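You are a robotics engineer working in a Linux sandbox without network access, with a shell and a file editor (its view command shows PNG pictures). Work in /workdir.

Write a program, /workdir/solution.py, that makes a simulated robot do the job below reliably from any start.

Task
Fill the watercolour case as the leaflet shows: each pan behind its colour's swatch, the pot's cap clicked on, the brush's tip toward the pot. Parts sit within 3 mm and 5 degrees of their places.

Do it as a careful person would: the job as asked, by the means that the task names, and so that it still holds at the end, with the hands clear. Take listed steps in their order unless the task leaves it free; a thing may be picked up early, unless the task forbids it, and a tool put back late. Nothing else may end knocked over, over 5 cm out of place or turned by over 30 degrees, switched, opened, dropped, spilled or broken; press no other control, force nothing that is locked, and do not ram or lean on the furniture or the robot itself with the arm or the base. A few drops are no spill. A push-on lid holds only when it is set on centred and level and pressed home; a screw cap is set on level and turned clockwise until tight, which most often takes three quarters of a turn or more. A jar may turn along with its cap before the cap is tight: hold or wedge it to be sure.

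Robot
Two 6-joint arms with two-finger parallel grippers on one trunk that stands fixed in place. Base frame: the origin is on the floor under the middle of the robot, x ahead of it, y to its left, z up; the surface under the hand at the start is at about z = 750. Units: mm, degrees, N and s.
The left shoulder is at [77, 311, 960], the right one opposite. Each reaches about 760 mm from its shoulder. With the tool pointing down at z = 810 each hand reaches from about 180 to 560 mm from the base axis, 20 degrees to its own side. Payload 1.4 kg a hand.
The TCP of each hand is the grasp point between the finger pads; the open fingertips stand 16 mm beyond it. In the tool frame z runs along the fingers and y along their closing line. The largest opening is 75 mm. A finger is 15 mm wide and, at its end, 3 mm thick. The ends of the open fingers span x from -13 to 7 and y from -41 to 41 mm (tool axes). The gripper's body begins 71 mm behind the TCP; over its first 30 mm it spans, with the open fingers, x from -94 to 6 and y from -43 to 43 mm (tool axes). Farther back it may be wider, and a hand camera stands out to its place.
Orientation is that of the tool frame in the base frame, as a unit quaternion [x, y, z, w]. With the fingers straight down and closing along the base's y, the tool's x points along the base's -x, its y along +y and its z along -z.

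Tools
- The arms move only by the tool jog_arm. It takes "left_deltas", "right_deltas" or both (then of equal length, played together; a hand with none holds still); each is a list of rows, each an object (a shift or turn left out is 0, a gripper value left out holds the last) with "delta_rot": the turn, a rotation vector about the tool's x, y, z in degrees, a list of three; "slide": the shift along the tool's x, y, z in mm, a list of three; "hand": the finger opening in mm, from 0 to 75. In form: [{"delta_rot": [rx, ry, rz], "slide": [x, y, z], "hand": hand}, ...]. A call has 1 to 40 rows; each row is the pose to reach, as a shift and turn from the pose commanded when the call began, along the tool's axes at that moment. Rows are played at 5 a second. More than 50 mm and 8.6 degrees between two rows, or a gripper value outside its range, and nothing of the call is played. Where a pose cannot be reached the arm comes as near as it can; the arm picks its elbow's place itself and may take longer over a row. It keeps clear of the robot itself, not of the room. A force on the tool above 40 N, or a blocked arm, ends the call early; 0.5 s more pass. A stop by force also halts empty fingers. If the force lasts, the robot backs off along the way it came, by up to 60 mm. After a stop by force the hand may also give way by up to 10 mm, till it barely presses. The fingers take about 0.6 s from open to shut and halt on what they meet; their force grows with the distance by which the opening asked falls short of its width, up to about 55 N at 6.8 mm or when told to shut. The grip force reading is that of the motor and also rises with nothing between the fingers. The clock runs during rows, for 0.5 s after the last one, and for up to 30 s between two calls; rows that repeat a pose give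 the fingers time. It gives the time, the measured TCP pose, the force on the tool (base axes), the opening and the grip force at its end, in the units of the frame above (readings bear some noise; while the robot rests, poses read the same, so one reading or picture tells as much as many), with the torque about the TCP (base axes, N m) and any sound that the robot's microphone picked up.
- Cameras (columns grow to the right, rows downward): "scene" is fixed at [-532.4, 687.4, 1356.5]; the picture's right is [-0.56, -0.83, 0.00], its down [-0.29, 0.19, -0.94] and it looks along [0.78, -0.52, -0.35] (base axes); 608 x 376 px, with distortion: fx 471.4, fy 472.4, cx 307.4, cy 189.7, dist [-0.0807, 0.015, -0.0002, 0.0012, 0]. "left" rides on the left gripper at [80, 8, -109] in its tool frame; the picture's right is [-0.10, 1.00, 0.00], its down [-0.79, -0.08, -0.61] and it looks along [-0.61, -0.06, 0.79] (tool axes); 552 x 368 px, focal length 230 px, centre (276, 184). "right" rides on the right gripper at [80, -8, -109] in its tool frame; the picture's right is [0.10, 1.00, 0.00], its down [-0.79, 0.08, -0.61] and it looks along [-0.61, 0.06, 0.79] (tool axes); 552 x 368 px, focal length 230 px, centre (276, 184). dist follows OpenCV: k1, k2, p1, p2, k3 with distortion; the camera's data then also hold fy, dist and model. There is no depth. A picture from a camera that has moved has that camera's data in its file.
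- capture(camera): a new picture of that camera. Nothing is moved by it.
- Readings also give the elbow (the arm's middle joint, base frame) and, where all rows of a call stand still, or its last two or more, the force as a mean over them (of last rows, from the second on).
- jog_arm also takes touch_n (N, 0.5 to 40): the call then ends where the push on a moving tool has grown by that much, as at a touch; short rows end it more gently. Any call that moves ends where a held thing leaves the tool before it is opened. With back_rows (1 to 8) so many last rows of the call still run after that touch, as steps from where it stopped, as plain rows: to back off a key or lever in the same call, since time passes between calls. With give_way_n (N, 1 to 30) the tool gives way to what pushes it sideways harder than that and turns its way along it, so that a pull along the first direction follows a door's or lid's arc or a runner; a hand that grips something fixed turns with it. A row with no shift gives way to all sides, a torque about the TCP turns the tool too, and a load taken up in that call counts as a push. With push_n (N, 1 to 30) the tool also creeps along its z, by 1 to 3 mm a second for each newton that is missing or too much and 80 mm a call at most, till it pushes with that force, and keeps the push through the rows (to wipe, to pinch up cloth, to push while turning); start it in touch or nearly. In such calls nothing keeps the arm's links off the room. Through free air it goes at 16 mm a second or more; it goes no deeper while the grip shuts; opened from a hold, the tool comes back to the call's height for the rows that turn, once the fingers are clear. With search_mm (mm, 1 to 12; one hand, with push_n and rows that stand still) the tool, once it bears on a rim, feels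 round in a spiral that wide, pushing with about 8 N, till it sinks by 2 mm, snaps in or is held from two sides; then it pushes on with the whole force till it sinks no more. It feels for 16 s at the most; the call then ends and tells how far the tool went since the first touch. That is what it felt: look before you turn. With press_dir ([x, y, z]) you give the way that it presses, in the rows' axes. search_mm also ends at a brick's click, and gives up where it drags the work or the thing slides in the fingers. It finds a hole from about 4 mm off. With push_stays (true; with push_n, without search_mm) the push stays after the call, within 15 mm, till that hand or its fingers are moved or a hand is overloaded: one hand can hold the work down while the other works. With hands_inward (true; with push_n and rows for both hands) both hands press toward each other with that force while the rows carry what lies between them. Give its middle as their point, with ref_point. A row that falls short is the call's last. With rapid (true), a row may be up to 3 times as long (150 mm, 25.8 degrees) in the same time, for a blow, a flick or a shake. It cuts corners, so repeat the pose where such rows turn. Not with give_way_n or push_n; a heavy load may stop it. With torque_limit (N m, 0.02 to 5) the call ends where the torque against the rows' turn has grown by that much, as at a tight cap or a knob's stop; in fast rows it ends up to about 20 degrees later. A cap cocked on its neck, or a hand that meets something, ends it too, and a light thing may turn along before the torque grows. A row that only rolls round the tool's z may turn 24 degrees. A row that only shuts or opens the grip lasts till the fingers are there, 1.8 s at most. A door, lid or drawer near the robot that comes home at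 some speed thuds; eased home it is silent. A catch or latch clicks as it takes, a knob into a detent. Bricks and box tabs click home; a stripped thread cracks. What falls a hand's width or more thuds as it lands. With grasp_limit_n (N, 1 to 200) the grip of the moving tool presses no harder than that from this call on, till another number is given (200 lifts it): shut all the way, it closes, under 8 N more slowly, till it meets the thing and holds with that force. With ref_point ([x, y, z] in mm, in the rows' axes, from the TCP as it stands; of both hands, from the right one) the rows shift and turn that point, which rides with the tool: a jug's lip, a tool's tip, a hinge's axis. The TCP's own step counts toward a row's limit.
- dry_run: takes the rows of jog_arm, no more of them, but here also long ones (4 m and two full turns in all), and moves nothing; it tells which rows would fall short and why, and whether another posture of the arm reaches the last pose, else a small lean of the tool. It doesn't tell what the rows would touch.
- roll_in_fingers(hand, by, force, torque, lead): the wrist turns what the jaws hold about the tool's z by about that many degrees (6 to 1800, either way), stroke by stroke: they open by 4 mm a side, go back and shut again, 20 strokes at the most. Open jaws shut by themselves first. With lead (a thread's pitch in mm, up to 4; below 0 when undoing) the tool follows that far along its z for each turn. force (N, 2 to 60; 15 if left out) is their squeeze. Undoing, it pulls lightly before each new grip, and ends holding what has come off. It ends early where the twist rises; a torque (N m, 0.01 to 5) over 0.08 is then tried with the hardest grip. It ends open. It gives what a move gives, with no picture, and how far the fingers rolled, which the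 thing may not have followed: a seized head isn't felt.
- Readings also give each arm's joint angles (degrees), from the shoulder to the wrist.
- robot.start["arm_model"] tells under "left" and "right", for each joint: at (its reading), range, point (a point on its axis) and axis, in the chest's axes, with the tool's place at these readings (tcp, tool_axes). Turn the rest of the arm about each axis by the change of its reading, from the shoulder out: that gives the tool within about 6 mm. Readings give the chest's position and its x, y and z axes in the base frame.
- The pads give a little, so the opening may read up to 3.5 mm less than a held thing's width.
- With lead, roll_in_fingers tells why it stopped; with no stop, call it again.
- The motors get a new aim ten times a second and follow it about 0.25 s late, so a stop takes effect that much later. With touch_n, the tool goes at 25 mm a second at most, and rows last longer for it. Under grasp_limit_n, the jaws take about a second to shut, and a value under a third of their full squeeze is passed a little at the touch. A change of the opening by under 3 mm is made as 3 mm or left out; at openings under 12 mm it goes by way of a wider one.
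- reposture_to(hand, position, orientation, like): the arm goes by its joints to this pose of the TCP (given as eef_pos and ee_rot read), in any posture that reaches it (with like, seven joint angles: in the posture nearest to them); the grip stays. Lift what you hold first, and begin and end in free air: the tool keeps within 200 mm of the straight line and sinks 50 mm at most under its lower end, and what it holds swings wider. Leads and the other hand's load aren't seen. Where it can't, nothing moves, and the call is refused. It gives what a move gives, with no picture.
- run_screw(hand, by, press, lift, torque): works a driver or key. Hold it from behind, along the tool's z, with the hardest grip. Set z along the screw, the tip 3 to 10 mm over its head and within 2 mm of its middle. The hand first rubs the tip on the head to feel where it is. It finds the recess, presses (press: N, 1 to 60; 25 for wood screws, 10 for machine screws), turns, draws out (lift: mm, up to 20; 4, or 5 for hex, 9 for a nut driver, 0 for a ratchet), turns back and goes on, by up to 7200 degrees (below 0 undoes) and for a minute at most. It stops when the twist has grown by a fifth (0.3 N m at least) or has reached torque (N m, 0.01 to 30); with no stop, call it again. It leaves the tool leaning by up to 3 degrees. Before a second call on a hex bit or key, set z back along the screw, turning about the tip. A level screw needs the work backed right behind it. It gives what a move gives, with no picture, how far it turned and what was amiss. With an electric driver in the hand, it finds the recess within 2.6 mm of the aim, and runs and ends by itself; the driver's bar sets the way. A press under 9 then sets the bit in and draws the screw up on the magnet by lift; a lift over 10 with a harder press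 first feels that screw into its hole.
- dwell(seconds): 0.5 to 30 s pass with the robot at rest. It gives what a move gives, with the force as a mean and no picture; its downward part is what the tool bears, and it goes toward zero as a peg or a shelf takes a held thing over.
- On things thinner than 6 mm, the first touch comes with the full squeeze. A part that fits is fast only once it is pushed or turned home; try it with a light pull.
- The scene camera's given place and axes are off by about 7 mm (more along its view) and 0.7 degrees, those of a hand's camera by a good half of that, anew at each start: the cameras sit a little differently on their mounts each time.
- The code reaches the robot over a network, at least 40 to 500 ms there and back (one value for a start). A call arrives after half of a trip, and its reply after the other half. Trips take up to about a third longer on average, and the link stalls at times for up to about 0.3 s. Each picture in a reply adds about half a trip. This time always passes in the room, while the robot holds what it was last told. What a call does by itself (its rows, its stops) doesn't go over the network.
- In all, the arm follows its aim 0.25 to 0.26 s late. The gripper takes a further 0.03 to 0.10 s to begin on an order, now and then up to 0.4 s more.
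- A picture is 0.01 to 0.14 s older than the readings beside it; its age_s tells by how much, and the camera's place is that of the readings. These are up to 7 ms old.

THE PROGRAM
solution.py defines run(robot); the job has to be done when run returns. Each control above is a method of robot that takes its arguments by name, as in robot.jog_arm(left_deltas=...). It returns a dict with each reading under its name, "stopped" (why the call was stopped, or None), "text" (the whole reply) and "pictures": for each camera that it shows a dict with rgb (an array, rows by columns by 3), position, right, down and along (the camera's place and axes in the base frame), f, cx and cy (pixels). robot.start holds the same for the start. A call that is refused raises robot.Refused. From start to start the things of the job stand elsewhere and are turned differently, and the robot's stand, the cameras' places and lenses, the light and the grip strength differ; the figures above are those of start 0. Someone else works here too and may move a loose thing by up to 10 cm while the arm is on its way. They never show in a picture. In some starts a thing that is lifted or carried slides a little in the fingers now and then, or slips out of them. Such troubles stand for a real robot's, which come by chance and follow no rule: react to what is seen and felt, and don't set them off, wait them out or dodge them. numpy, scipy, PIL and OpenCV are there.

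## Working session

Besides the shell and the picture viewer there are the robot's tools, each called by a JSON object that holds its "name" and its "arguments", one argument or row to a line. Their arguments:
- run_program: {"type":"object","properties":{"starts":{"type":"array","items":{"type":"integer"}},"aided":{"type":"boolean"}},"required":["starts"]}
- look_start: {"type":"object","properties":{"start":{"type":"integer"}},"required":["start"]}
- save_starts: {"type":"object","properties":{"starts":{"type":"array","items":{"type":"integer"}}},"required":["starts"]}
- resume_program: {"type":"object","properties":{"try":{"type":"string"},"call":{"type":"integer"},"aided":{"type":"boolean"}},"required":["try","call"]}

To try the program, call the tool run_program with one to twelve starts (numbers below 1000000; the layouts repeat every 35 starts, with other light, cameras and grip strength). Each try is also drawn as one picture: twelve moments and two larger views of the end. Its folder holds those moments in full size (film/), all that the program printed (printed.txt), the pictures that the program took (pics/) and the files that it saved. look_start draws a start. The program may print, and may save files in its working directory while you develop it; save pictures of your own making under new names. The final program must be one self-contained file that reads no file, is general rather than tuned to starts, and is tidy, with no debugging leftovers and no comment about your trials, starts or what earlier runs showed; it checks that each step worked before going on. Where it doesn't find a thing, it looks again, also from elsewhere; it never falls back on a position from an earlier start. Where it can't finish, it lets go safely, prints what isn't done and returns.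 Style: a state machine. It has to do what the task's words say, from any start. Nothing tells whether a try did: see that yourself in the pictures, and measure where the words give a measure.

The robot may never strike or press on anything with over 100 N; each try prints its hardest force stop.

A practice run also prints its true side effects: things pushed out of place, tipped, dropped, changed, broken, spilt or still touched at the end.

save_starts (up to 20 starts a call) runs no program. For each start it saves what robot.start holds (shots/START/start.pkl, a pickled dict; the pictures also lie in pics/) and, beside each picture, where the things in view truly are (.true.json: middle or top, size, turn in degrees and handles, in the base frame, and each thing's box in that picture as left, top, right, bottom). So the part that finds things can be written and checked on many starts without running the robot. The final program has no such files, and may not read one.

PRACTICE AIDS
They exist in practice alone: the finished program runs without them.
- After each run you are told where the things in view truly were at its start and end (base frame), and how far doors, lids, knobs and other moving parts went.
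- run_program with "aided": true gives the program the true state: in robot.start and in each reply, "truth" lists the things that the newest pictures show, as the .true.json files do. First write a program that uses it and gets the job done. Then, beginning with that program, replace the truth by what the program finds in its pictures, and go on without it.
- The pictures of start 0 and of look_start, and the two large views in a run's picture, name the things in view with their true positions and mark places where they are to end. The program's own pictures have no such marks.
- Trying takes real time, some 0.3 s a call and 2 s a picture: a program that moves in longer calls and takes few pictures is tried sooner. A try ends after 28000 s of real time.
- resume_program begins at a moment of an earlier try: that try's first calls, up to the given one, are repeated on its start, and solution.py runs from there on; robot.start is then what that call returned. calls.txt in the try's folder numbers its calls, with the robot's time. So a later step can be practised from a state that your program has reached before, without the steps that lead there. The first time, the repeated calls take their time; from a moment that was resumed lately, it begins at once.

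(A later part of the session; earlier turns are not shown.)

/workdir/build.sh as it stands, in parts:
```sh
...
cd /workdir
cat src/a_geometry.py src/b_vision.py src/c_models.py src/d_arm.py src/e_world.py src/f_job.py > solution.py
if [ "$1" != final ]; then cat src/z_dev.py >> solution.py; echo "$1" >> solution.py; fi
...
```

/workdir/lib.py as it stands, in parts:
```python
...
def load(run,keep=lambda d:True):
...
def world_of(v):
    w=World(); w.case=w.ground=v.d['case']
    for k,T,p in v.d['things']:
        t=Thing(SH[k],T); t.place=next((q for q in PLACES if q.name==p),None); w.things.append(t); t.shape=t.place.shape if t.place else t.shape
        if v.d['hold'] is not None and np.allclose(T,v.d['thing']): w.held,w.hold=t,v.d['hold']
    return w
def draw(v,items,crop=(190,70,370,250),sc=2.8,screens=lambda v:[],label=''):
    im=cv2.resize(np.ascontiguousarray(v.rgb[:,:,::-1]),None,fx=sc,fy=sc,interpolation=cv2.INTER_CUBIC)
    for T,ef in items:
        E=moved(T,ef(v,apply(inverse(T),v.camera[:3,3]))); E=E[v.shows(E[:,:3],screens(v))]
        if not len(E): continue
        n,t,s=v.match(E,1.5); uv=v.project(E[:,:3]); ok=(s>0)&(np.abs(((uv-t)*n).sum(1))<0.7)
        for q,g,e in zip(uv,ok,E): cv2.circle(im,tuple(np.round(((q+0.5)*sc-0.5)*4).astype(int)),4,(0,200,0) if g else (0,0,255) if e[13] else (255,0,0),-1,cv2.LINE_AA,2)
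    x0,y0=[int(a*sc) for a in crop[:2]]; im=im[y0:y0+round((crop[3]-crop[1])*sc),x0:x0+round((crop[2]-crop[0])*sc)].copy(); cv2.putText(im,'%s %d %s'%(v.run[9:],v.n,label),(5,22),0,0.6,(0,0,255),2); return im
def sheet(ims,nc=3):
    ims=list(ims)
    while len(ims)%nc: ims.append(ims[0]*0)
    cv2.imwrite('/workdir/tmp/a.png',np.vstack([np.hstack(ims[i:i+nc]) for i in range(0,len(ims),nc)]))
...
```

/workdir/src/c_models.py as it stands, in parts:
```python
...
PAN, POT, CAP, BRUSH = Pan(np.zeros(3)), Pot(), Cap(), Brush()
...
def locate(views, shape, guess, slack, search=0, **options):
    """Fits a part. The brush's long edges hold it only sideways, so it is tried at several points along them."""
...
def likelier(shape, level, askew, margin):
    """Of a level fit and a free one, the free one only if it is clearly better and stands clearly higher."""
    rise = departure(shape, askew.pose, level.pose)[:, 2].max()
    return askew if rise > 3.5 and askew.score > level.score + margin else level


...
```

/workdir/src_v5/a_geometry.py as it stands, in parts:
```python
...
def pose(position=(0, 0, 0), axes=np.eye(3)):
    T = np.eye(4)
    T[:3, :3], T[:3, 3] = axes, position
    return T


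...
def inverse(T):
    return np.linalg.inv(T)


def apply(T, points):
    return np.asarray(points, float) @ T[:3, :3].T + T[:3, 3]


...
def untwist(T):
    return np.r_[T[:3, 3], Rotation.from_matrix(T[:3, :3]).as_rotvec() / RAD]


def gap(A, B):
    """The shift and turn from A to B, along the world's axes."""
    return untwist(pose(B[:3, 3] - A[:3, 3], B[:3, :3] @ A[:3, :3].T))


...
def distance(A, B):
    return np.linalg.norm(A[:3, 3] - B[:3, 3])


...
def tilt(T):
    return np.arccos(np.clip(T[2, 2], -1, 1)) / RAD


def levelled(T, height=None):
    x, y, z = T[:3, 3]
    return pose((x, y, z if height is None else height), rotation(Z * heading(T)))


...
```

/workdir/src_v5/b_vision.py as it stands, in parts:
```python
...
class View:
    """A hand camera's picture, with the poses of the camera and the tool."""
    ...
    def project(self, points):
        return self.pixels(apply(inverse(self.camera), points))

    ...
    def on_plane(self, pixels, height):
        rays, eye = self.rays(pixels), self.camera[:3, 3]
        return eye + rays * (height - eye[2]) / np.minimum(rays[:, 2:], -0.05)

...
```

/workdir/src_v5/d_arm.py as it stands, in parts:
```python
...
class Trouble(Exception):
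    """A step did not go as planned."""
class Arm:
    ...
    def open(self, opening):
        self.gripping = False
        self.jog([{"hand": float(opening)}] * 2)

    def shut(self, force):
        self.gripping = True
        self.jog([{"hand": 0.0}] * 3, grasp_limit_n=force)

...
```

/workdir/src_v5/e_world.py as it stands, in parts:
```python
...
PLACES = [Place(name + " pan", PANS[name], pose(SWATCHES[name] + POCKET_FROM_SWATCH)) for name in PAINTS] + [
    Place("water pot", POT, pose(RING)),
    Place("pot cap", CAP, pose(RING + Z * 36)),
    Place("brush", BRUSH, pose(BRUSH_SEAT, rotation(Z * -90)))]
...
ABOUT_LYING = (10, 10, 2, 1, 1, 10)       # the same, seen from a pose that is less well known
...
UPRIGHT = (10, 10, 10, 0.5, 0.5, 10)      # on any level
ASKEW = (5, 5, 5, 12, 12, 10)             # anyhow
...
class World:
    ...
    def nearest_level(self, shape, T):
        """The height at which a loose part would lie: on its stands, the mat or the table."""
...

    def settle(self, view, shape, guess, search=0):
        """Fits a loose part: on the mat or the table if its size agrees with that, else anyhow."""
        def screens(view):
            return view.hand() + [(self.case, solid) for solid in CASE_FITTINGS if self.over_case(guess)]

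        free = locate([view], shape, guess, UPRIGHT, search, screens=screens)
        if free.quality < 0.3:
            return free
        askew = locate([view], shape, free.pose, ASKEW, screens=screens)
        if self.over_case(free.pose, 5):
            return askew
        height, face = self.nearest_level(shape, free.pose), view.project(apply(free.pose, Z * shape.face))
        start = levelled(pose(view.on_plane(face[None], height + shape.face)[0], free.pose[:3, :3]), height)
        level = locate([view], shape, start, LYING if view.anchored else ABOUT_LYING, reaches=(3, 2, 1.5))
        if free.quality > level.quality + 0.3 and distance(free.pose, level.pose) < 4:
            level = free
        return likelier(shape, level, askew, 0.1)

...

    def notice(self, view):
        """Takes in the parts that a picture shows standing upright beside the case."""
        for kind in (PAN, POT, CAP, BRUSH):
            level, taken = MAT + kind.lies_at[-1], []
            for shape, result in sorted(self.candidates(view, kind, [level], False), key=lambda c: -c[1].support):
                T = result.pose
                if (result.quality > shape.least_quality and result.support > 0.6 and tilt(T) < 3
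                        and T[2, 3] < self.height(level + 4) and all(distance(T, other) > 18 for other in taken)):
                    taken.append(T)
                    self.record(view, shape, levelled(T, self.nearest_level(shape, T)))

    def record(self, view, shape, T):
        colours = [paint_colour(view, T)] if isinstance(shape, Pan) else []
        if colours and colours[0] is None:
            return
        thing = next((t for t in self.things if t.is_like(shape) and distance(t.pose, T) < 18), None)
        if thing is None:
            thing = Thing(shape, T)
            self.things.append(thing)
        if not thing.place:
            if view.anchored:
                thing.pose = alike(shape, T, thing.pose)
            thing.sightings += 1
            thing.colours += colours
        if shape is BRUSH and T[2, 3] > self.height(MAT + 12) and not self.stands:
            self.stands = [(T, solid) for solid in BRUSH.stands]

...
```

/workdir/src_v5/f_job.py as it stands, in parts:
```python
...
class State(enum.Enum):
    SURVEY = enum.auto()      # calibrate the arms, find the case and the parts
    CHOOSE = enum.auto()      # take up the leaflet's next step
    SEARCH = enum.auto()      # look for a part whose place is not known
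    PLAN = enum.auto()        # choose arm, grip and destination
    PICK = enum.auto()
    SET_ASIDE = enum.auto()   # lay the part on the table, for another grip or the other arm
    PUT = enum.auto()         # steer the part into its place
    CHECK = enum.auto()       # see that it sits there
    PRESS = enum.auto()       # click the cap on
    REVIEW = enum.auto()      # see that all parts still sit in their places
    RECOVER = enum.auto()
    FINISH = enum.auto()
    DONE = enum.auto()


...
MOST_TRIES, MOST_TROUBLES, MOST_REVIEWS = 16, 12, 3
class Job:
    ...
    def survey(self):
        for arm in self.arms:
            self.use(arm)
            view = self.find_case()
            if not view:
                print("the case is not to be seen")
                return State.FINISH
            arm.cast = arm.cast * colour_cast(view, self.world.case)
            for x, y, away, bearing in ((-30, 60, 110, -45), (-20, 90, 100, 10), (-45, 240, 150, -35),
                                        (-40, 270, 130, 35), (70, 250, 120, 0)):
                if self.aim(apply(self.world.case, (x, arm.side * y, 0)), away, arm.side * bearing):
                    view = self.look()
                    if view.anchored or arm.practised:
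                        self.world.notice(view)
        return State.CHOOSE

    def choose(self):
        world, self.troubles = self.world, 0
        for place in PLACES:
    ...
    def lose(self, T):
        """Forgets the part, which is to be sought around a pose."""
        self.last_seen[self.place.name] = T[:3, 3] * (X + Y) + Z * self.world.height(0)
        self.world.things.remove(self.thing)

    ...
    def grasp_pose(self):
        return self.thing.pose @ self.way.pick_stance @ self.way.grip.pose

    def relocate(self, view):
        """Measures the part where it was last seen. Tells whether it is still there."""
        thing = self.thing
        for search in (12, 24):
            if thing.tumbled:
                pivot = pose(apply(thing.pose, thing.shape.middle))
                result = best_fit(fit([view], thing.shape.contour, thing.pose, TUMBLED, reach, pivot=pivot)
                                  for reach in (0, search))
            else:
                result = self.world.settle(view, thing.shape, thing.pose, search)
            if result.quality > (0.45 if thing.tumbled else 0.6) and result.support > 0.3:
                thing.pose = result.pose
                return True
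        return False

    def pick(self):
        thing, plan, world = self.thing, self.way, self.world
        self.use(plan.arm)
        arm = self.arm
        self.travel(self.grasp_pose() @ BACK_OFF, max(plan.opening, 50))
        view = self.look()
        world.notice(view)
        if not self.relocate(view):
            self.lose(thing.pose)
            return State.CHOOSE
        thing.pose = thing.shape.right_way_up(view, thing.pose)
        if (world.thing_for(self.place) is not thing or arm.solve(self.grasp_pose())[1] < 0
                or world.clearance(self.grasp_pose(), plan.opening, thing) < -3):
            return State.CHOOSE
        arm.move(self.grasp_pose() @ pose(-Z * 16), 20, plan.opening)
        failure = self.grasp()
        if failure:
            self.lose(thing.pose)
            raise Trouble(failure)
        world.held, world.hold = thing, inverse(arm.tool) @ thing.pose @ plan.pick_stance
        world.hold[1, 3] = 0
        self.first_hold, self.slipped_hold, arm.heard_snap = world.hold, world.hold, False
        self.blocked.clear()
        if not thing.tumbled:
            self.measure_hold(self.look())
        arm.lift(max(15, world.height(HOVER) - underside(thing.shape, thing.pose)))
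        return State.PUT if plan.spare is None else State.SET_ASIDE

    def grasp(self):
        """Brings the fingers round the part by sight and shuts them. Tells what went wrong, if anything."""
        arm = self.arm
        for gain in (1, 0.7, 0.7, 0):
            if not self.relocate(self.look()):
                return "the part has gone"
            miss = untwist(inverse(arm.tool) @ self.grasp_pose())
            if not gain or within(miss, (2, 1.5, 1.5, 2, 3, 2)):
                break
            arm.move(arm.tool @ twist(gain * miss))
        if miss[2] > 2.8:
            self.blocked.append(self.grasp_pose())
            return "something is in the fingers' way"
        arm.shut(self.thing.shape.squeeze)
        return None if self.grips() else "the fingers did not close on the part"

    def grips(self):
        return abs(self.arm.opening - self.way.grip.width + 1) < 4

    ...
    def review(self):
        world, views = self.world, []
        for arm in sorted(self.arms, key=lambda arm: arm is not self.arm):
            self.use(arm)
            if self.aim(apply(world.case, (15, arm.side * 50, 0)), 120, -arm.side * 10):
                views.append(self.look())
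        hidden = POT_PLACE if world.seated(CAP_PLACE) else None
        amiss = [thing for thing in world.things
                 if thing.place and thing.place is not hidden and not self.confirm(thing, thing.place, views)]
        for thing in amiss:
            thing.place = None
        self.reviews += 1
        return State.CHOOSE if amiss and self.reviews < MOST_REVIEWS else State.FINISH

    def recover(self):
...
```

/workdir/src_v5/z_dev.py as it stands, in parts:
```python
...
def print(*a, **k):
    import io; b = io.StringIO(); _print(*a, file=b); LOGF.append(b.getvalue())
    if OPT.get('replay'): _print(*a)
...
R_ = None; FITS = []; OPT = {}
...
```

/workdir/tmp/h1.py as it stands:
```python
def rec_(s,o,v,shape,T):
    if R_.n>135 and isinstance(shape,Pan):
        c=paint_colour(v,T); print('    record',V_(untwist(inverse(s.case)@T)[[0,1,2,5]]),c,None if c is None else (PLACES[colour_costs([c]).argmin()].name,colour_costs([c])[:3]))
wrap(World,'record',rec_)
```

```bash
cd /workdir && cat > tmp/h2.py <<'E'
_rel=Job.relocate
def rel(s,v):
    if R_.n==142:
        T0=s.thing.pose; ok=_rel0(s,v); T1=s.thing.pose; print('first offset',gap(T1,T0),ok)
        for dy in (-16,-12,-8,-4,0,4,8,12,16):
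            row=''
            for dx in (-12,-8,-4,0,4,8,12):
                s.thing.pose=pose((dx,dy,-1.2))@T1; o=_rel0(s,v); row+=' .' if not o else ' +' if distance(s.thing.pose,T1)<4 else ' X'
            print('%4d'%dy,row)
        raise End
    return _rel(s,v)
_rel0=[c.cell_contents for c in _rel.__closure__ if getattr(c.cell_contents,'__name__','')=='relocate'][0]
Job.relocate=rel
E
OMP_NUM_THREADS=1 python tmp/rp.py 036_start377 170 tmp/h2.py 2>&1 | tail -12 | cut -c1-200; sed -n 255,292p runs/037_start383/log.txt; sed -n 245,275p runs/037_start381/log.txt
```

```text
== PICK beige pan #136 t 0.0
first offset [ 0.81 -5.02 -1.18 -0.44  0.05 -0.94] True
 -16  . . . . . . .
 -12  . . + + + . +
  -8  . + + + + + +
  -4  . . + + + + +
   0  + + + + + + +
   4  + + + + + + +
   8  . + + + + + +
  12  + + + + + + +
  16  . . . . + + +
calls 142 pics 49 cpu 18 troubles 0
== CHECK pot cap #428 t 682.3
   #429 A1.2 q0.96 s0.56 sits pot cap [-0.3 -0.2 0.0 0.0 0.0 0.0] q0.81/0.78 seated 0.78 askew 0.80 err[-0.6 -0.4 0.6]
== PLAN brush right cost 4.5 pitch 30 open 24  21.0 40.0 7.999999999999998 cpu 6.1
== PICK brush #429 t 682.3
   #431 none q0.37 s0.01 reloc [99.4 254.6 17.0 -91.1] t0 q0.81/0.63 fz15.3 miss [1.7 -5.0 36.4] err[-0.6 -3.4 7.6] TILT90
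   #433 none q0.79 s0.01 reloc [103.4 264.2 10.1 -90.0] t1 q0.66/0.51 fz15.9 miss [-4.0 0.6 27.4] err[3.4 6.2 0.7] TILT90
   #435 none q0.00 s0.00 RELOC FAILED [103.4 264.2 10.1 -90.0] t1 q0.66/0.51 fz14.1 miss [0.1 2.9 0.2] err[3.4 6.2 0.7] TILT90
pick: the part has gone
== RECOVER brush #435 t 698.8
== SEARCH brush #437 t 703.0
   #441 A3.8 q0.83 s0.62
 ! searched brush [101 256 9 0 0 -90] true ([620.0, 107.0, 778.0], 4.0, 90) err[0.6 -1.6 0.0] TILT90
== PLAN brush right cost 4.3 pitch 30 open 24  -1.0 40.0 7.999999999999998 cpu 6.0
== PICK brush #441 t 717.0
   #445 none q0.00 s0.00 reloc [99.2 255.8 16.8 -91.1] t0 q0.82/0.67 fz11.9 miss [-5.0 -1.5 41.8] err[-0.8 -2.2 7.4] TILT90
   #447 none q0.00 s0.00 reloc [98.2 258.6 17.2 -90.9] t0 q0.76/0.59 fz15.6 miss [-4.7 -2.1 13.6] err[-1.8 0.6 7.8] TILT90
   #449 none q0.00 s0.00 reloc [98.2 259.2 17.3 -90.9] t0 q0.76/0.56 fz17.3 miss [2.3 3.1 3.1] err[-1.8 1.2 7.9] TILT90
   #451 none q0.00 s0.00 RELOC FAILED [98.2 259.2 17.3 -90.9] t0 q0.76/0.56 fz16.7 miss [-0.6 0.3 0.3] err[-1.8 1.2 7.9] TILT90
pick: the part has gone
== RECOVER brush #451 t 743.7
== SEARCH brush #453 t 747.9
   #457 A1.4 q0.87 s0.57
 ! searched brush [101 259 9 0 0 -90] true ([620.0, 107.0, 778.0], 4.0, 90) err[0.6 0.6 0.0] TILT90
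== PLAN brush right cost 4.4 pitch 30 open 24  -1.0 40.0 7.999999999999998 cpu 5.5
== PICK brush #457 t 761.9
   #461 none q0.00 s0.00 reloc [103.9 264.4 10.4 -89.7] t1 q0.68/0.54 fz15.8 miss [-5.6 -0.4 48.1] err[3.9 6.4 1.0] TILT90
   #463 none q0.00 s0.00 reloc [98.7 259.6 16.5 -90.8] t0 q0.75/0.57 fz15.0 miss [-0.8 0.3 6.4] err[-1.3 1.6 7.1] TILT90
   #465 none q0.00 s0.00 reloc [99.1 259.5 16.3 -90.8] t0 q0.75/0.56 fz16.5 miss [0.7 0.9 0.4] err[-0.9 1.5 6.9] TILT90
   #467 none q0.00 s0.00 hold [1.7 0.0 0.4] q0.78/0.59 w 8.6 err[-0.8 3.2 5.4] TILT90
== PUT brush #468 t 791.0
   #470 A1.1 q0.88 s0.41 hold [1.6 -0.1 0.4] q0.77/0.58 at [-3.7 -1.8 19.9 -0.2 0.2 -0.6] err[-0.6 -1.4 1.9] TILT91
   #472 A0.5 q0.85 s0.38 hold [1.6 0.0 0.4] q0.69/0.55 at [1.3 0.1 16.7 0.1 -0.6 0.0] err[-0.7 -1.4 1.7] TILT91
   #474 A0.2 q0.86 s0.38 hold [1.6 0.0 0.4] q0.72/0.57 at [0.1 -0.2 13.8 0.0 -0.3 0.0] err[-0.9 -1.7 1.8] TILT91
== CHECK brush #479 t 808.4
   #481 A1.2 q0.96 s0.54 SITS NOT brush [-3.5 0.3 0.9 0.0 8.2 5.7] q0.89/0.75 seated 0.72 askew 0.56 err[0.3 1.0 0.9] TILT90
   #483 A1.0 q0.98 s0.31 sits brush [-2.1 0.4 0.1 0.0 0.0 -0.3] q0.85/0.72 seated 0.75 askew 0.68 err[0.4 -0.4 0.1] TILT90
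== REVIEW brush #483 t 817.4
   #485 A1.7 q0.96 s0.75
   #420 none q0.76 s0.04 reloc [82.6 -203.8 -9.9 54.6] t1 q1.00/0.68 fz-9.9 miss [-0.1 -1.6 -1.1] err[-0.2 -3.7 -1.8]
   #422 none q0.85 s0.05 reloc [83.1 -203.7 -9.7 54.6] t1 q0.95/0.66 fz-9.8 miss [2.1 -0.6 -1.3] err[0.3 -3.7 -1.6]
   #424 none q0.78 s0.04 reloc [83.3 -203.7 -9.5 54.6] t1 q1.00/0.71 fz-9.6 miss [-1.6 0.6 -2.1] err[0.6 -3.5 -1.4]
   #426 A3.4 q0.82 s0.05 hold [0.6 -1.8 -0.6] q0.99/0.62 w 39.1 err[-1.3 -1.4 0.9]
== PUT water pot #427 t 626.6
   #429 A1.7 q0.87 s0.33 hold [0.3 -2.1 0.0] q0.92/0.69 at [1.0 1.0 26.6 0.3 -0.6 0.2] err[0.5 -0.2 -0.3]
   #431 A1.2 q0.87 s0.34 hold [0.3 -2.1 0.1] q0.93/0.74 at [-0.1 -1.3 16.6 -0.1 -0.4 -0.3] err[0.5 -0.5 -0.3]
   #433 A1.3 q0.90 s0.35 hold [0.3 -2.1 0.0] q0.92/0.76 at [-0.4 -1.4 12.4 -0.2 0.0 -0.2] err[0.4 0.4 -0.5]
   #435 A0.1 q0.90 s0.34 hold [0.2 -2.0 0.0] q0.93/0.75 at [-0.3 -1.3 12.3 -0.1 -0.1 -0.2] err[0.5 0.5 -0.6]
   #437 A0.2 q0.88 s0.34 hold [0.2 -2.0 0.1] q0.94/0.77 at [1.2 0.1 13.0 -0.1 -0.4 -0.3] err[0.8 0.0 0.1]
   #439 A0.3 q0.89 s0.34 hold [0.2 -2.0 0.0] q0.95/0.75 at [0.2 0.0 11.7 -0.1 -0.2 -0.2] err[0.8 -0.1 -0.2]
   #441 A1.1 q0.79 s0.28 hold [0.6 -2.1 -0.1] q0.90/0.63 at [0.4 0.4 2.0 -0.3 0.2 0.0] err[1.1 0.3 0.1]
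== CHECK water pot #444 t 645.5
   #445 A1.0 q0.84 s0.37 sits water pot [0.2 0.1 0.0 0.0 0.0 0.0] q0.90/0.80 seated 0.80 askew 0.82 err[-0.1 -0.1 0.1]
no way to take the pot cap
== SEARCH pot cap #445 t 645.5
   #447 A2.6 q0.66 s0.53
   #449 none q0.89 s0.04
 ! searched pot cap [89 -302 -9 0 0 -180] true ([610.0, -250.0, 767.0], -90.0, 0) err[-0.7 -1.5 0.0]
== PLAN pot cap right cost 4.7 pitch 29 open 57  cpu 3.9
== PICK pot cap #449 t 684.2
   #451 none q0.00 s0.00 reloc [87.9 -301.1 -10.4 -179.9] t1 q0.90/0.71 fz-12.6 miss [2.0 2.5 47.7] err[-2.1 -1.1 -1.8]
   #453 none q0.00 s0.00 reloc [88.8 -302.6 -11.4 -179.9] t1 q0.89/0.55 fz-12.5 miss [-0.9 -2.4 15.9] err[-1.1 -2.6 -2.8]
   #455 none q0.00 s0.00 reloc [90.1 -303.1 -11.6 -179.9] t1 q0.82/0.48 fz-11.8 miss [-1.5 0.0 1.7] err[0.2 -3.1 -3.0]
   #457 none q0.00 s0.00 reloc [90.4 -303.6 -11.6 -179.9] t1 q0.82/0.51 fz-11.9 miss [-0.6 -0.6 1.0] err[0.5 -3.6 -3.0]
   #459 none q0.00 s0.00 hold [-0.3 0.6 -0.5] q0.58/0.40 w 41.8 err[0.9 -3.3 -2.7]
== PUT pot cap #460 t 701.4
   #462 A1.1 q0.90 s0.55 hold [-0.3 0.7 0.0] q0.72/0.56 at [-1.3 -0.7 18.1 0.2 -0.2 -0.1] err[1.5 0.1 -1.3]
   #464 A0.5 q0.88 s0.53 hold [-0.3 0.6 0.0] q0.55/0.44 at [0.4 0.0 11.6 0.2 -0.1 0.0] err[1.3 -0.1 -0.8]
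   #466 A0.4 q0.85 s0.46 hold [-0.3 0.7 0.1] q0.67/0.50 at [1.0 0.3 1.4 0.2 0.0 0.0] err[1.8 0.3 -1.0]
== PRESS pot cap #469 t 714.1
```

```bash
cd /workdir && grep -n "pot\b.*n[0-9]\|cap.*n[0-9]\|things" runs/037_start381/log.txt; cat > tmp/t41.py <<'E'
exec(open('/workdir/lib.py').read())
V=load('037_start381',lambda d:d['n'] in(414,416,418,445,449))
for n,v in V.items():
    print(n,[(k,untwist(inverse(v.d['case'])@T)[:3].round(0),round(tilt(T))) for k,T,p in v.d['things'] if not p])
V=load('037_start383',lambda d:d['n'] in(431,433,435,445,449,451)); ims=[]
for n,v in V.items():
    w=world_of(v); w.stands=[(T,s) for T,s in zip(v.d['stands'],BRUSH.stands)]; g=v.d['thing']; C=inverse(w.case)
    free=locate([v],BRUSH,g,UPRIGHT,12); ask=locate([v],BRUSH,free.pose,ASKEW); s=w.settle(v,BRUSH,g,12)
    print(n,*['%s %s q%.2f s%.2f sc%.2f |'%(k,untwist(C@f.pose)[:3].round(1),f.quality,f.support,f.score) for k,f in(('free',free),('askew',ask),('settle',s))])
    ims.append(draw(v,[(free.pose,BRUSH.edges)],crop=(130,60,400,260),sc=1.7,screens=View.hand))
sheet(ims)
E
OMP_NUM_THREADS=1 python tmp/t41.py
```

```text
30:   water pot [  83.3 -199.7   -8.6   54.6] n2 c0.00
31:   pot cap [ 100.8 -303.6  -18.6    8.9] n2 c0.00
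33:   things 15
416 [('Brush', array([103., 258.,   9.]), 0), ('Pot', array([  84., -200.,   -9.]), 0), ('Cap', array([ 101., -304.,  -19.]), 0)]
418 [('Brush', array([103., 258.,   9.]), 0), ('Pot', array([  84., -202.,  -10.]), 0), ('Cap', array([ 101., -304.,  -19.]), 0)]
445 [('Brush', array([103., 258.,   9.]), 0), ('Pot', array([  26., -101.,    2.]), 0), ('Cap', array([ 101., -304.,  -19.]), 0)]
449 [('Brush', array([103., 258.,   9.]), 0)]
431 free [ 99.8 255.4  16.5] q0.80 s0.80 sc0.62 | askew [ 99.4 254.6  17. ] q0.81 s0.81 sc0.63 | settle [ 99.4 254.6  17. ] q0.81 s0.81 sc0.63 |
433 free [ 99.4 255.   15.9] q0.74 s0.74 sc0.59 | askew [ 99.2 254.5  16.1] q0.74 s0.74 sc0.59 | settle [103.4 264.2  10.1] q0.66 s0.66 sc0.51 |
435 free [ 99.7 257.9  16. ] q0.66 s0.66 sc0.48 | askew [ 99.6 256.7  16. ] q0.69 s0.69 sc0.50 | settle [102.7 266.2  10.6] q0.55 s0.55 sc0.41 |
445 free [ 99.7 256.6  16.2] q0.82 s0.80 sc0.66 | askew [ 99.2 255.8  16.8] q0.82 s0.82 sc0.67 | settle [ 99.2 255.8  16.8] q0.82 s0.82 sc0.67 |
449 free [ 98.3 259.3  17.2] q0.76 s0.74 sc0.56 | askew [ 98.2 259.2  17.3] q0.76 s0.72 sc0.56 | settle [ 98.2 259.2  17.3] q0.76 s0.72 sc0.56 |
451 free [ 99.  258.4  16.7] q0.73 s0.70 sc0.55 | askew [ 99.2 258.7  16.5] q0.74 s0.72 sc0.56 | settle [103.  266.1  10.5] q0.55 s0.54 sc0.46 |
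```

View /workdir/tmp/a.png

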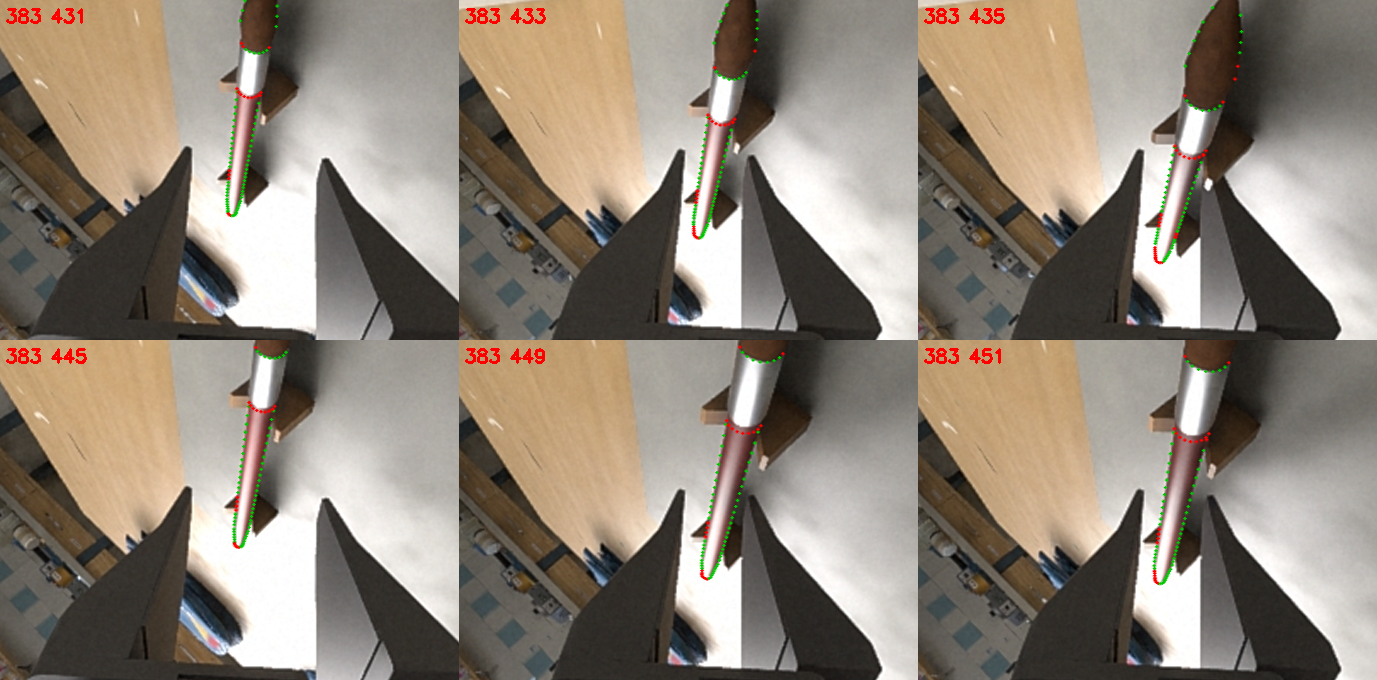

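```bash
cd /workdir && cat > tmp/t42.py <<'E'
exec(open('/workdir/lib.py').read())
for run in sorted(glob.glob('/workdir/runs/03[0127]_*')):
    run=run.split('/')[-1]
    V=load(run,lambda d:d['state']=='pick' and d['place']=='brush' and d['hold'] is None and not d['anchored']); out=[]
    for n,v in V.items():
        w=world_of(v); w.stands=[(T,s) for T,s in zip(v.d['stands'],BRUSH.stands)]; g=v.d['thing']; C=inverse(w.case)
        free=locate([v],BRUSH,g,UPRIGHT,12); ask=locate([v],BRUSH,free.pose,ASKEW)
        h=w.nearest_level(BRUSH,free.pose); face=v.project(apply(free.pose,Z*0))
        st=levelled(pose(v.on_plane(face[None],h)[0],free.pose[:3,:3]),h); lv=locate([v],BRUSH,st,ABOUT_LYING,reaches=(3,2,1.5))
        out.append('%d dz%.1f/%.1f t%.0f %+.2f'%(n,lv.pose[2,3]-h,ask.pose[2,3]-h,tilt(ask.pose),ask.score-lv.score))
    if out: print(run[:3],run[9:],' | '.join(out[:6]))
E
OMP_NUM_THREADS=1 python tmp/t42.py
```

```text
030 151 448 dz-0.8/-1.3 t0 +0.00 | 450 dz-0.7/-0.9 t0 -0.00 | 452 dz-0.6/-0.8 t0 +0.00
030 158 415 dz-1.4/-2.6 t0 +0.01 | 417 dz-1.1/-1.4 t0 +0.00 | 419 dz-1.3/-1.9 t0 -0.01 | 421 dz-1.2/-1.7 t0 +0.00
030 162 530 dz-0.3/-0.6 t0 +0.00 | 532 dz-0.5/-0.7 t0 -0.00 | 534 dz-0.3/-0.7 t0 +0.00 | 536 dz-0.3/-0.5 t0 +0.00
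030 165 504 dz-0.5/-0.7 t0 +0.00 | 506 dz-1.0/-1.2 t0 -0.00 | 508 dz-1.0/-1.0 t0 +0.00
030 167 517 dz0.5/0.9 t0 +0.00 | 519 dz0.9/1.1 t1 -0.01 | 521 dz0.5/0.2 t1 -0.00
030 171 531 dz0.2/-0.0 t0 -0.00 | 533 dz0.5/0.3 t0 -0.00 | 535 dz-0.0/-0.2 t0 -0.01
030 173 396 dz1.4/5.6 t0 +0.04 | 398 dz1.3/5.7 t0 +0.06 | 400 dz1.3/5.7 t0 +0.11
030 177 432 dz-0.1/-3.2 t0 +0.00 | 434 dz-0.1/-2.4 t1 -0.01 | 436 dz-0.3/-4.0 t1 -0.02 | 443 dz-1.6/-3.1 t0 +0.01 | 445 dz-2.1/-4.3 t0 +0.02 | 447 dz-1.7/-2.9 t0 +0.01
031 192 452 dz0.3/0.4 t0 -0.00 | 454 dz1.0/1.1 t0 +0.00 | 456 dz0.5/0.6 t0 +0.00 | 458 dz0.4/0.4 t0 +0.00
031 193 420 dz-1.7/-3.4 t0 +0.01 | 422 dz-1.3/-2.2 t0 +0.00 | 424 dz-1.5/-2.2 t0 -0.00 | 426 dz-0.9/-1.1 t0 -0.00 | 428 dz-0.8/-0.7 t0 +0.00
031 197 514 dz-0.1/-0.3 t0 +0.00 | 516 dz0.2/0.2 t0 -0.00 | 518 dz0.1/0.3 t0 +0.00
031 200 541 dz-1.7/-2.9 t1 +0.01 | 543 dz-1.2/-1.8 t0 +0.01 | 545 dz-1.6/-2.5 t1 +0.03 | 547 dz-1.9/-3.4 t1 +0.02
031 202 507 dz-1.1/-1.2 t0 +0.00 | 509 dz-0.9/-1.4 t0 +0.00 | 511 dz-0.8/-1.2 t0 -0.00 | 557 dz-0.2/-3.4 t1 +0.05 | 587 dz-1.8/-2.6 t1 +0.03 | 614 dz-1.9/-2.9 t1 +0.03
031 208 400 dz1.7/6.6 t1 +0.14 | 402 dz1.8/6.9 t0 +0.13 | 404 dz1.1/6.3 t0 +0.20 | 406 dz0.8/6.3 t0 +0.23 | 446 dz0.4/8.7 t3 +0.03 | 457 dz0.8/6.3 t2 +0.05
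031 211 461 dz-0.5/-0.9 t0 +0.00 | 463 dz-0.1/-0.3 t0 -0.00 | 465 dz0.0/0.2 t0 -0.00
031 212 392 dz-1.7/-2.4 t0 +0.00 | 394 dz-2.2/-3.0 t0 +0.00 | 396 dz-1.6/-2.0 t0 -0.00
032 200 474 dz-1.4/-2.5 t1 +0.00 | 476 dz-1.5/-2.0 t0 +0.01 | 478 dz-1.2/-2.4 t1 +0.02
032 202 558 dz-0.7/-1.4 t0 +0.00 | 560 dz0.4/0.8 t0 +0.00 | 562 dz-0.4/-0.5 t0 -0.00
032 208 424 dz2.1/7.4 t1 +0.13 | 426 dz1.7/6.6 t1 +0.17 | 428 dz1.8/6.5 t0 +0.20
032 211 544 dz-0.3/-0.6 t0 +0.00 | 546 dz-0.5/-0.6 t0 -0.00 | 548 dz-0.2/-0.2 t0 -0.00
032 232 485 dz-1.0/-1.3 t0 +0.00 | 487 dz0.0/0.1 t0 +0.00 | 489 dz-0.6/-0.6 t0 +0.00
032 237 512 dz-0.4/-0.4 t0 -0.00 | 514 dz0.1/0.1 t0 +0.00 | 516 dz0.0/0.1 t0 -0.00
032 243 419 dz3.0/6.6 t0 +0.07 | 421 dz1.4/6.6 t0 +0.12 | 423 dz1.8/6.9 t0 +0.25
032 247 442 dz-0.9/-2.2 t0 +0.00 | 444 dz-0.5/-0.9 t0 +0.00 | 446 dz-0.5/-0.8 t0 +0.00
037 366 461 dz-0.1/0.3 t1 +0.00 | 463 dz-0.5/-0.3 t1 +0.00 | 465 dz-0.9/-0.8 t0 +0.00
037 377 509 dz-1.1/-2.8 t1 +0.01 | 511 dz-0.2/-1.0 t1 +0.00 | 513 dz-0.7/-1.4 t1 +0.00 | 515 dz-0.4/-1.2 t1 +0.01
037 381 483 dz0.4/0.2 t1 +0.00 | 485 dz1.5/1.7 t0 +0.00 | 487 dz0.7/0.9 t0 -0.00
037 383 431 dz1.1/7.6 t0 +0.11 | 433 dz0.7/6.7 t0 +0.08 | 435 dz1.2/6.6 t0 +0.09 | 445 dz0.9/7.4 t0 +0.11 | 447 dz1.6/7.8 t0 +0.10 | 449 dz1.6/7.9 t0 +0.21
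```

```bash
cd /workdir && cat > tmp/e50.py <<'E'
from ed import *
W,J='src/e_world.py','src/f_job.py'
def sub(f,a,b):
    s=open('/workdir/'+f).read(); assert s.count(a)==1,(f,a,s.count(a)); open('/workdir/'+f,'w').write(s.replace(a,b))
sub(W,'''    def settle(self, view, shape, guess, search=0):
        """Fits a loose part: on the mat or the table if its size agrees with that, else anyhow."""''',
'''    def settle(self, view, shape, guess, search=0, margin=0.1):
        """Fits a loose part: on the mat or the table, unless a free fit is better by that margin."""''')
sub(W,"return likelier(shape, level, askew, 0.1)","return likelier(shape, level, askew, margin)")
sub(W,'''    def notice(self, view):
        """Takes in the parts that a picture shows standing upright beside the case."""''',
'''    def notice(self, view, sought=None):
        """Takes in the parts that a picture shows standing upright beside the case. Without the case
        in it, the picture moves only the part that is sought, which has to be where this hand sees it."""''')
sub(W,"self.record(view, shape, levelled(T, self.nearest_level(shape, T)))","self.record(view, shape, levelled(T, self.nearest_level(shape, T)), sought)")
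sub(W,"def record(self, view, shape, T):","def record(self, view, shape, T, sought):")
sub(W,"""            if view.anchored:
                thing.pose""","""            if view.anchored or thing is sought:
                thing.pose""")
sub(J,"""            else:
                result = self.world.settle(view, thing.shape, thing.pose, search)""",
"""            else:       # the brush's length tells its distance well, so a free fit of it is soon believed
                result = self.world.settle(view, thing.shape, thing.pose, search, 0.03 if thing.shape is BRUSH else 0.1)""")
sub(J,"""        world.notice(view)
        if not self.relocate(view):
            self.lose(thing.pose)
            return State.CHOOSE
""","""        world.notice(view, thing)
        if not self.relocate(view):
            self.give_up_grip("the part is not where it was")
""")
sub(J,"""        failure = self.grasp()
        if failure:
            self.lose(thing.pose)
            raise Trouble(failure)
""","""        self.grasp()
""")
sub(J,'''shuts them. Tells what went wrong, if anything."""''','''shuts them."""''')
sub(J,'''                return "the part has gone"''','''                self.give_up_grip("the part has gone")''')
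sub(J,'''            self.blocked.append(self.grasp_pose())
            return "something is in the fingers' way"
        arm.shut(self.thing.shape.squeeze)
        return None if self.grips() else "the fingers did not close on the part"
''','''            self.give_up_grip("something is in the fingers' way")
        arm.shut(self.thing.shape.squeeze)
        if not self.grips():
            self.give_up_grip("the fingers did not close on the part")

    def give_up_grip(self, reason):
        """The part is to be sought anew, and then taken in another way."""
        self.blocked.append(self.grasp_pose())
        self.lose(self.thing.pose)
        raise Trouble(reason)
''')
E
PYTHONPATH=. python tmp/e50.py && ./build.sh pass && awk 'length > 120 {print FILENAME": "FNR}' src/[a-f]*.py; sed -i 's/def rec_(s,o,v,shape,T)/def rec_(s,o,v,shape,T,so)/' tmp/h1.py; grep -n "def pick" -A62 src/f_job.py
```

```text
250:    def pick(self):
251-        thing, plan, world = self.thing, self.way, self.world
252-        self.use(plan.arm)
253-        arm = self.arm
254-        self.travel(self.grasp_pose() @ BACK_OFF, max(plan.opening, 50))
255-        view = self.look()
256-        world.notice(view, thing)
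257-        if not self.relocate(view):
258-            self.give_up_grip("the part is not where it was")
259-        thing.pose = thing.shape.right_way_up(view, thing.pose)
260-        if (world.thing_for(self.place) is not thing or arm.solve(self.grasp_pose())[1] < 0
261-                or world.clearance(self.grasp_pose(), plan.opening, thing) < -3):
262-            return State.CHOOSE
263-        arm.move(self.grasp_pose() @ pose(-Z * 16), 20, plan.opening)
264-        self.grasp()
265-        world.held, world.hold = thing, inverse(arm.tool) @ thing.pose @ plan.pick_stance
266-        world.hold[1, 3] = 0
267-        self.first_hold, self.slipped_hold, arm.heard_snap = world.hold, world.hold, False
268-        self.blocked.clear()
269-        if not thing.tumbled:
270-            self.measure_hold(self.look())
271-        arm.lift(max(15, world.height(HOVER) - underside(thing.shape, thing.pose)))
272-        return State.PUT if plan.spare is None else State.SET_ASIDE
273-
274-    def grasp(self):
275-        """Brings the fingers round the part by sight and shuts them."""
276-        arm = self.arm
277-        for gain in (1, 0.7, 0.7, 0):
278-            if not self.relocate(self.look()):
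279-                self.give_up_grip("the part has gone")
280-            miss = untwist(inverse(arm.tool) @ self.grasp_pose())
281-            if not gain or within(miss, (2, 1.5, 1.5, 2, 3, 2)):
282-                break
283-            arm.move(arm.tool @ twist(gain * miss))
284-        if miss[2] > 2.8:
285-            self.give_up_grip("something is in the fingers' way")
286-        arm.shut(self.thing.shape.squeeze)
287-        if not self.grips():
288-            self.give_up_grip("the fingers did not close on the part")
289-
290-    def give_up_grip(self, reason):
291-        """The part is to be sought anew, and then taken in another way."""
292-        self.blocked.append(self.grasp_pose())
293-        self.lose(self.thing.pose)
294-        raise Trouble(reason)
295-
296-    def grips(self):
297-        return abs(self.arm.opening - self.way.grip.width + 1) < 4
298-
299-    def measure_hold(self, view):
300-        """Measures how the part sits in the fingers, in which it may slide and swing."""
301-        def attempt(hold, swing, slack, search):
302-            guess = pinch @ turn(Y * swing) @ inverse(pinch) @ view.tool @ hold
303-            return locate([view], shape, guess, slack, search=search, reaches=(6, 4, 3, 2, 2)[not search:],
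304-                          pivot=pinch, screens=screens)
305-
306-        shape, (up_x, _, up_z) = self.thing.shape, view.tool[2, :3]
307-        pinch = view.tool @ pose(FINGERTIP - 4 * Z, rotation(Y * np.arctan2(up_x, up_z) / RAD))
308-        screens = View.hand if shape is BRUSH else lambda view: []
309-        best, latest = (attempt(hold, 0, IN_HAND, 0) for hold in (self.first_hold, self.slipped_hold))
310-        rough = best_fit(attempt(self.slipped_hold, swing, SLIPPED, 16) for swing in (0, 7, -7, 16, -16))
311-        slipped = best_fit([rough] + [attempt(inverse(view.tool) @ rough.pose, swing, SLIPPED, 0) for swing in (4, -4)])
312-        if latest.score > best.score + 0.04:
```

```bash
cd /workdir && cat > tmp/e51.py <<'E'
def sub(f,a,b):
    s=open('/workdir/'+f).read(); assert s.count(a)==1,(f,a,s.count(a)); open('/workdir/'+f,'w').write(s.replace(a,b))
J='src/f_job.py'
sub(J,"""        return State.CHOOSE if amiss and self.reviews < MOST_REVIEWS else State.FINISH
""","""        if all(map(world.seated, PLACES)) or self.reviews == MOST_REVIEWS:
            return State.FINISH
        self.tries = Counter({name: count // 2 for name, count in self.tries.items()})
        return State.CHOOSE
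""")
sub(J,"# see that all parts still sit in their places","# see that all parts sit in their places, else go round again")
E
python tmp/e51.py && ./build.sh pass && awk 'length > 120 {print FILENAME": "FNR}' src/[a-f]*.py
cat > tmp/h3.py <<'E'
_notice=World.notice
def notice(s,v,sought=None):
    if R_.n==142:
        j=OPT['job']; T0=j.thing.pose; cols=list(j.thing.colours); things=list(s.things); _notice(s,v,sought); _rel0(j,v); T1=j.thing.pose
        for dy in (-16,-12,-8,0,8,12,16):
            row=''
            for dx in (-12,-6,0,6,12):
                s.things[:]=things; j.thing.colours=list(cols); j.thing.pose=pose((dx,dy,-1.2))@T1; _notice(s,v,sought); o=_rel0(j,v)
                row+=' +' if o and distance(j.thing.pose,T1)<4 else ' X' if o else ' n' if len(s.things)>len(things) else ' .'
            print('%4d'%dy,row)
        raise End
    return _notice(s,v,sought)
_rel0=[c.cell_contents for c in Job.relocate.__closure__ if getattr(c.cell_contents,'__name__','')=='relocate'][0]
World.notice=notice
E
OMP_NUM_THREADS=1 python tmp/rp.py 036_start377 170 tmp/h3.py 2>&1 | tail -9 | cut -c1-200
```

```text
== PICK beige pan #136 t 0.0
 -16  n + + + n
 -12  + + + + +
  -8  + + + + +
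   0  + + + + +
   8  + + + + +
  12  + + + + +
  16  n + + + +
calls 142 pics 49 cpu 17 troubles 0
```

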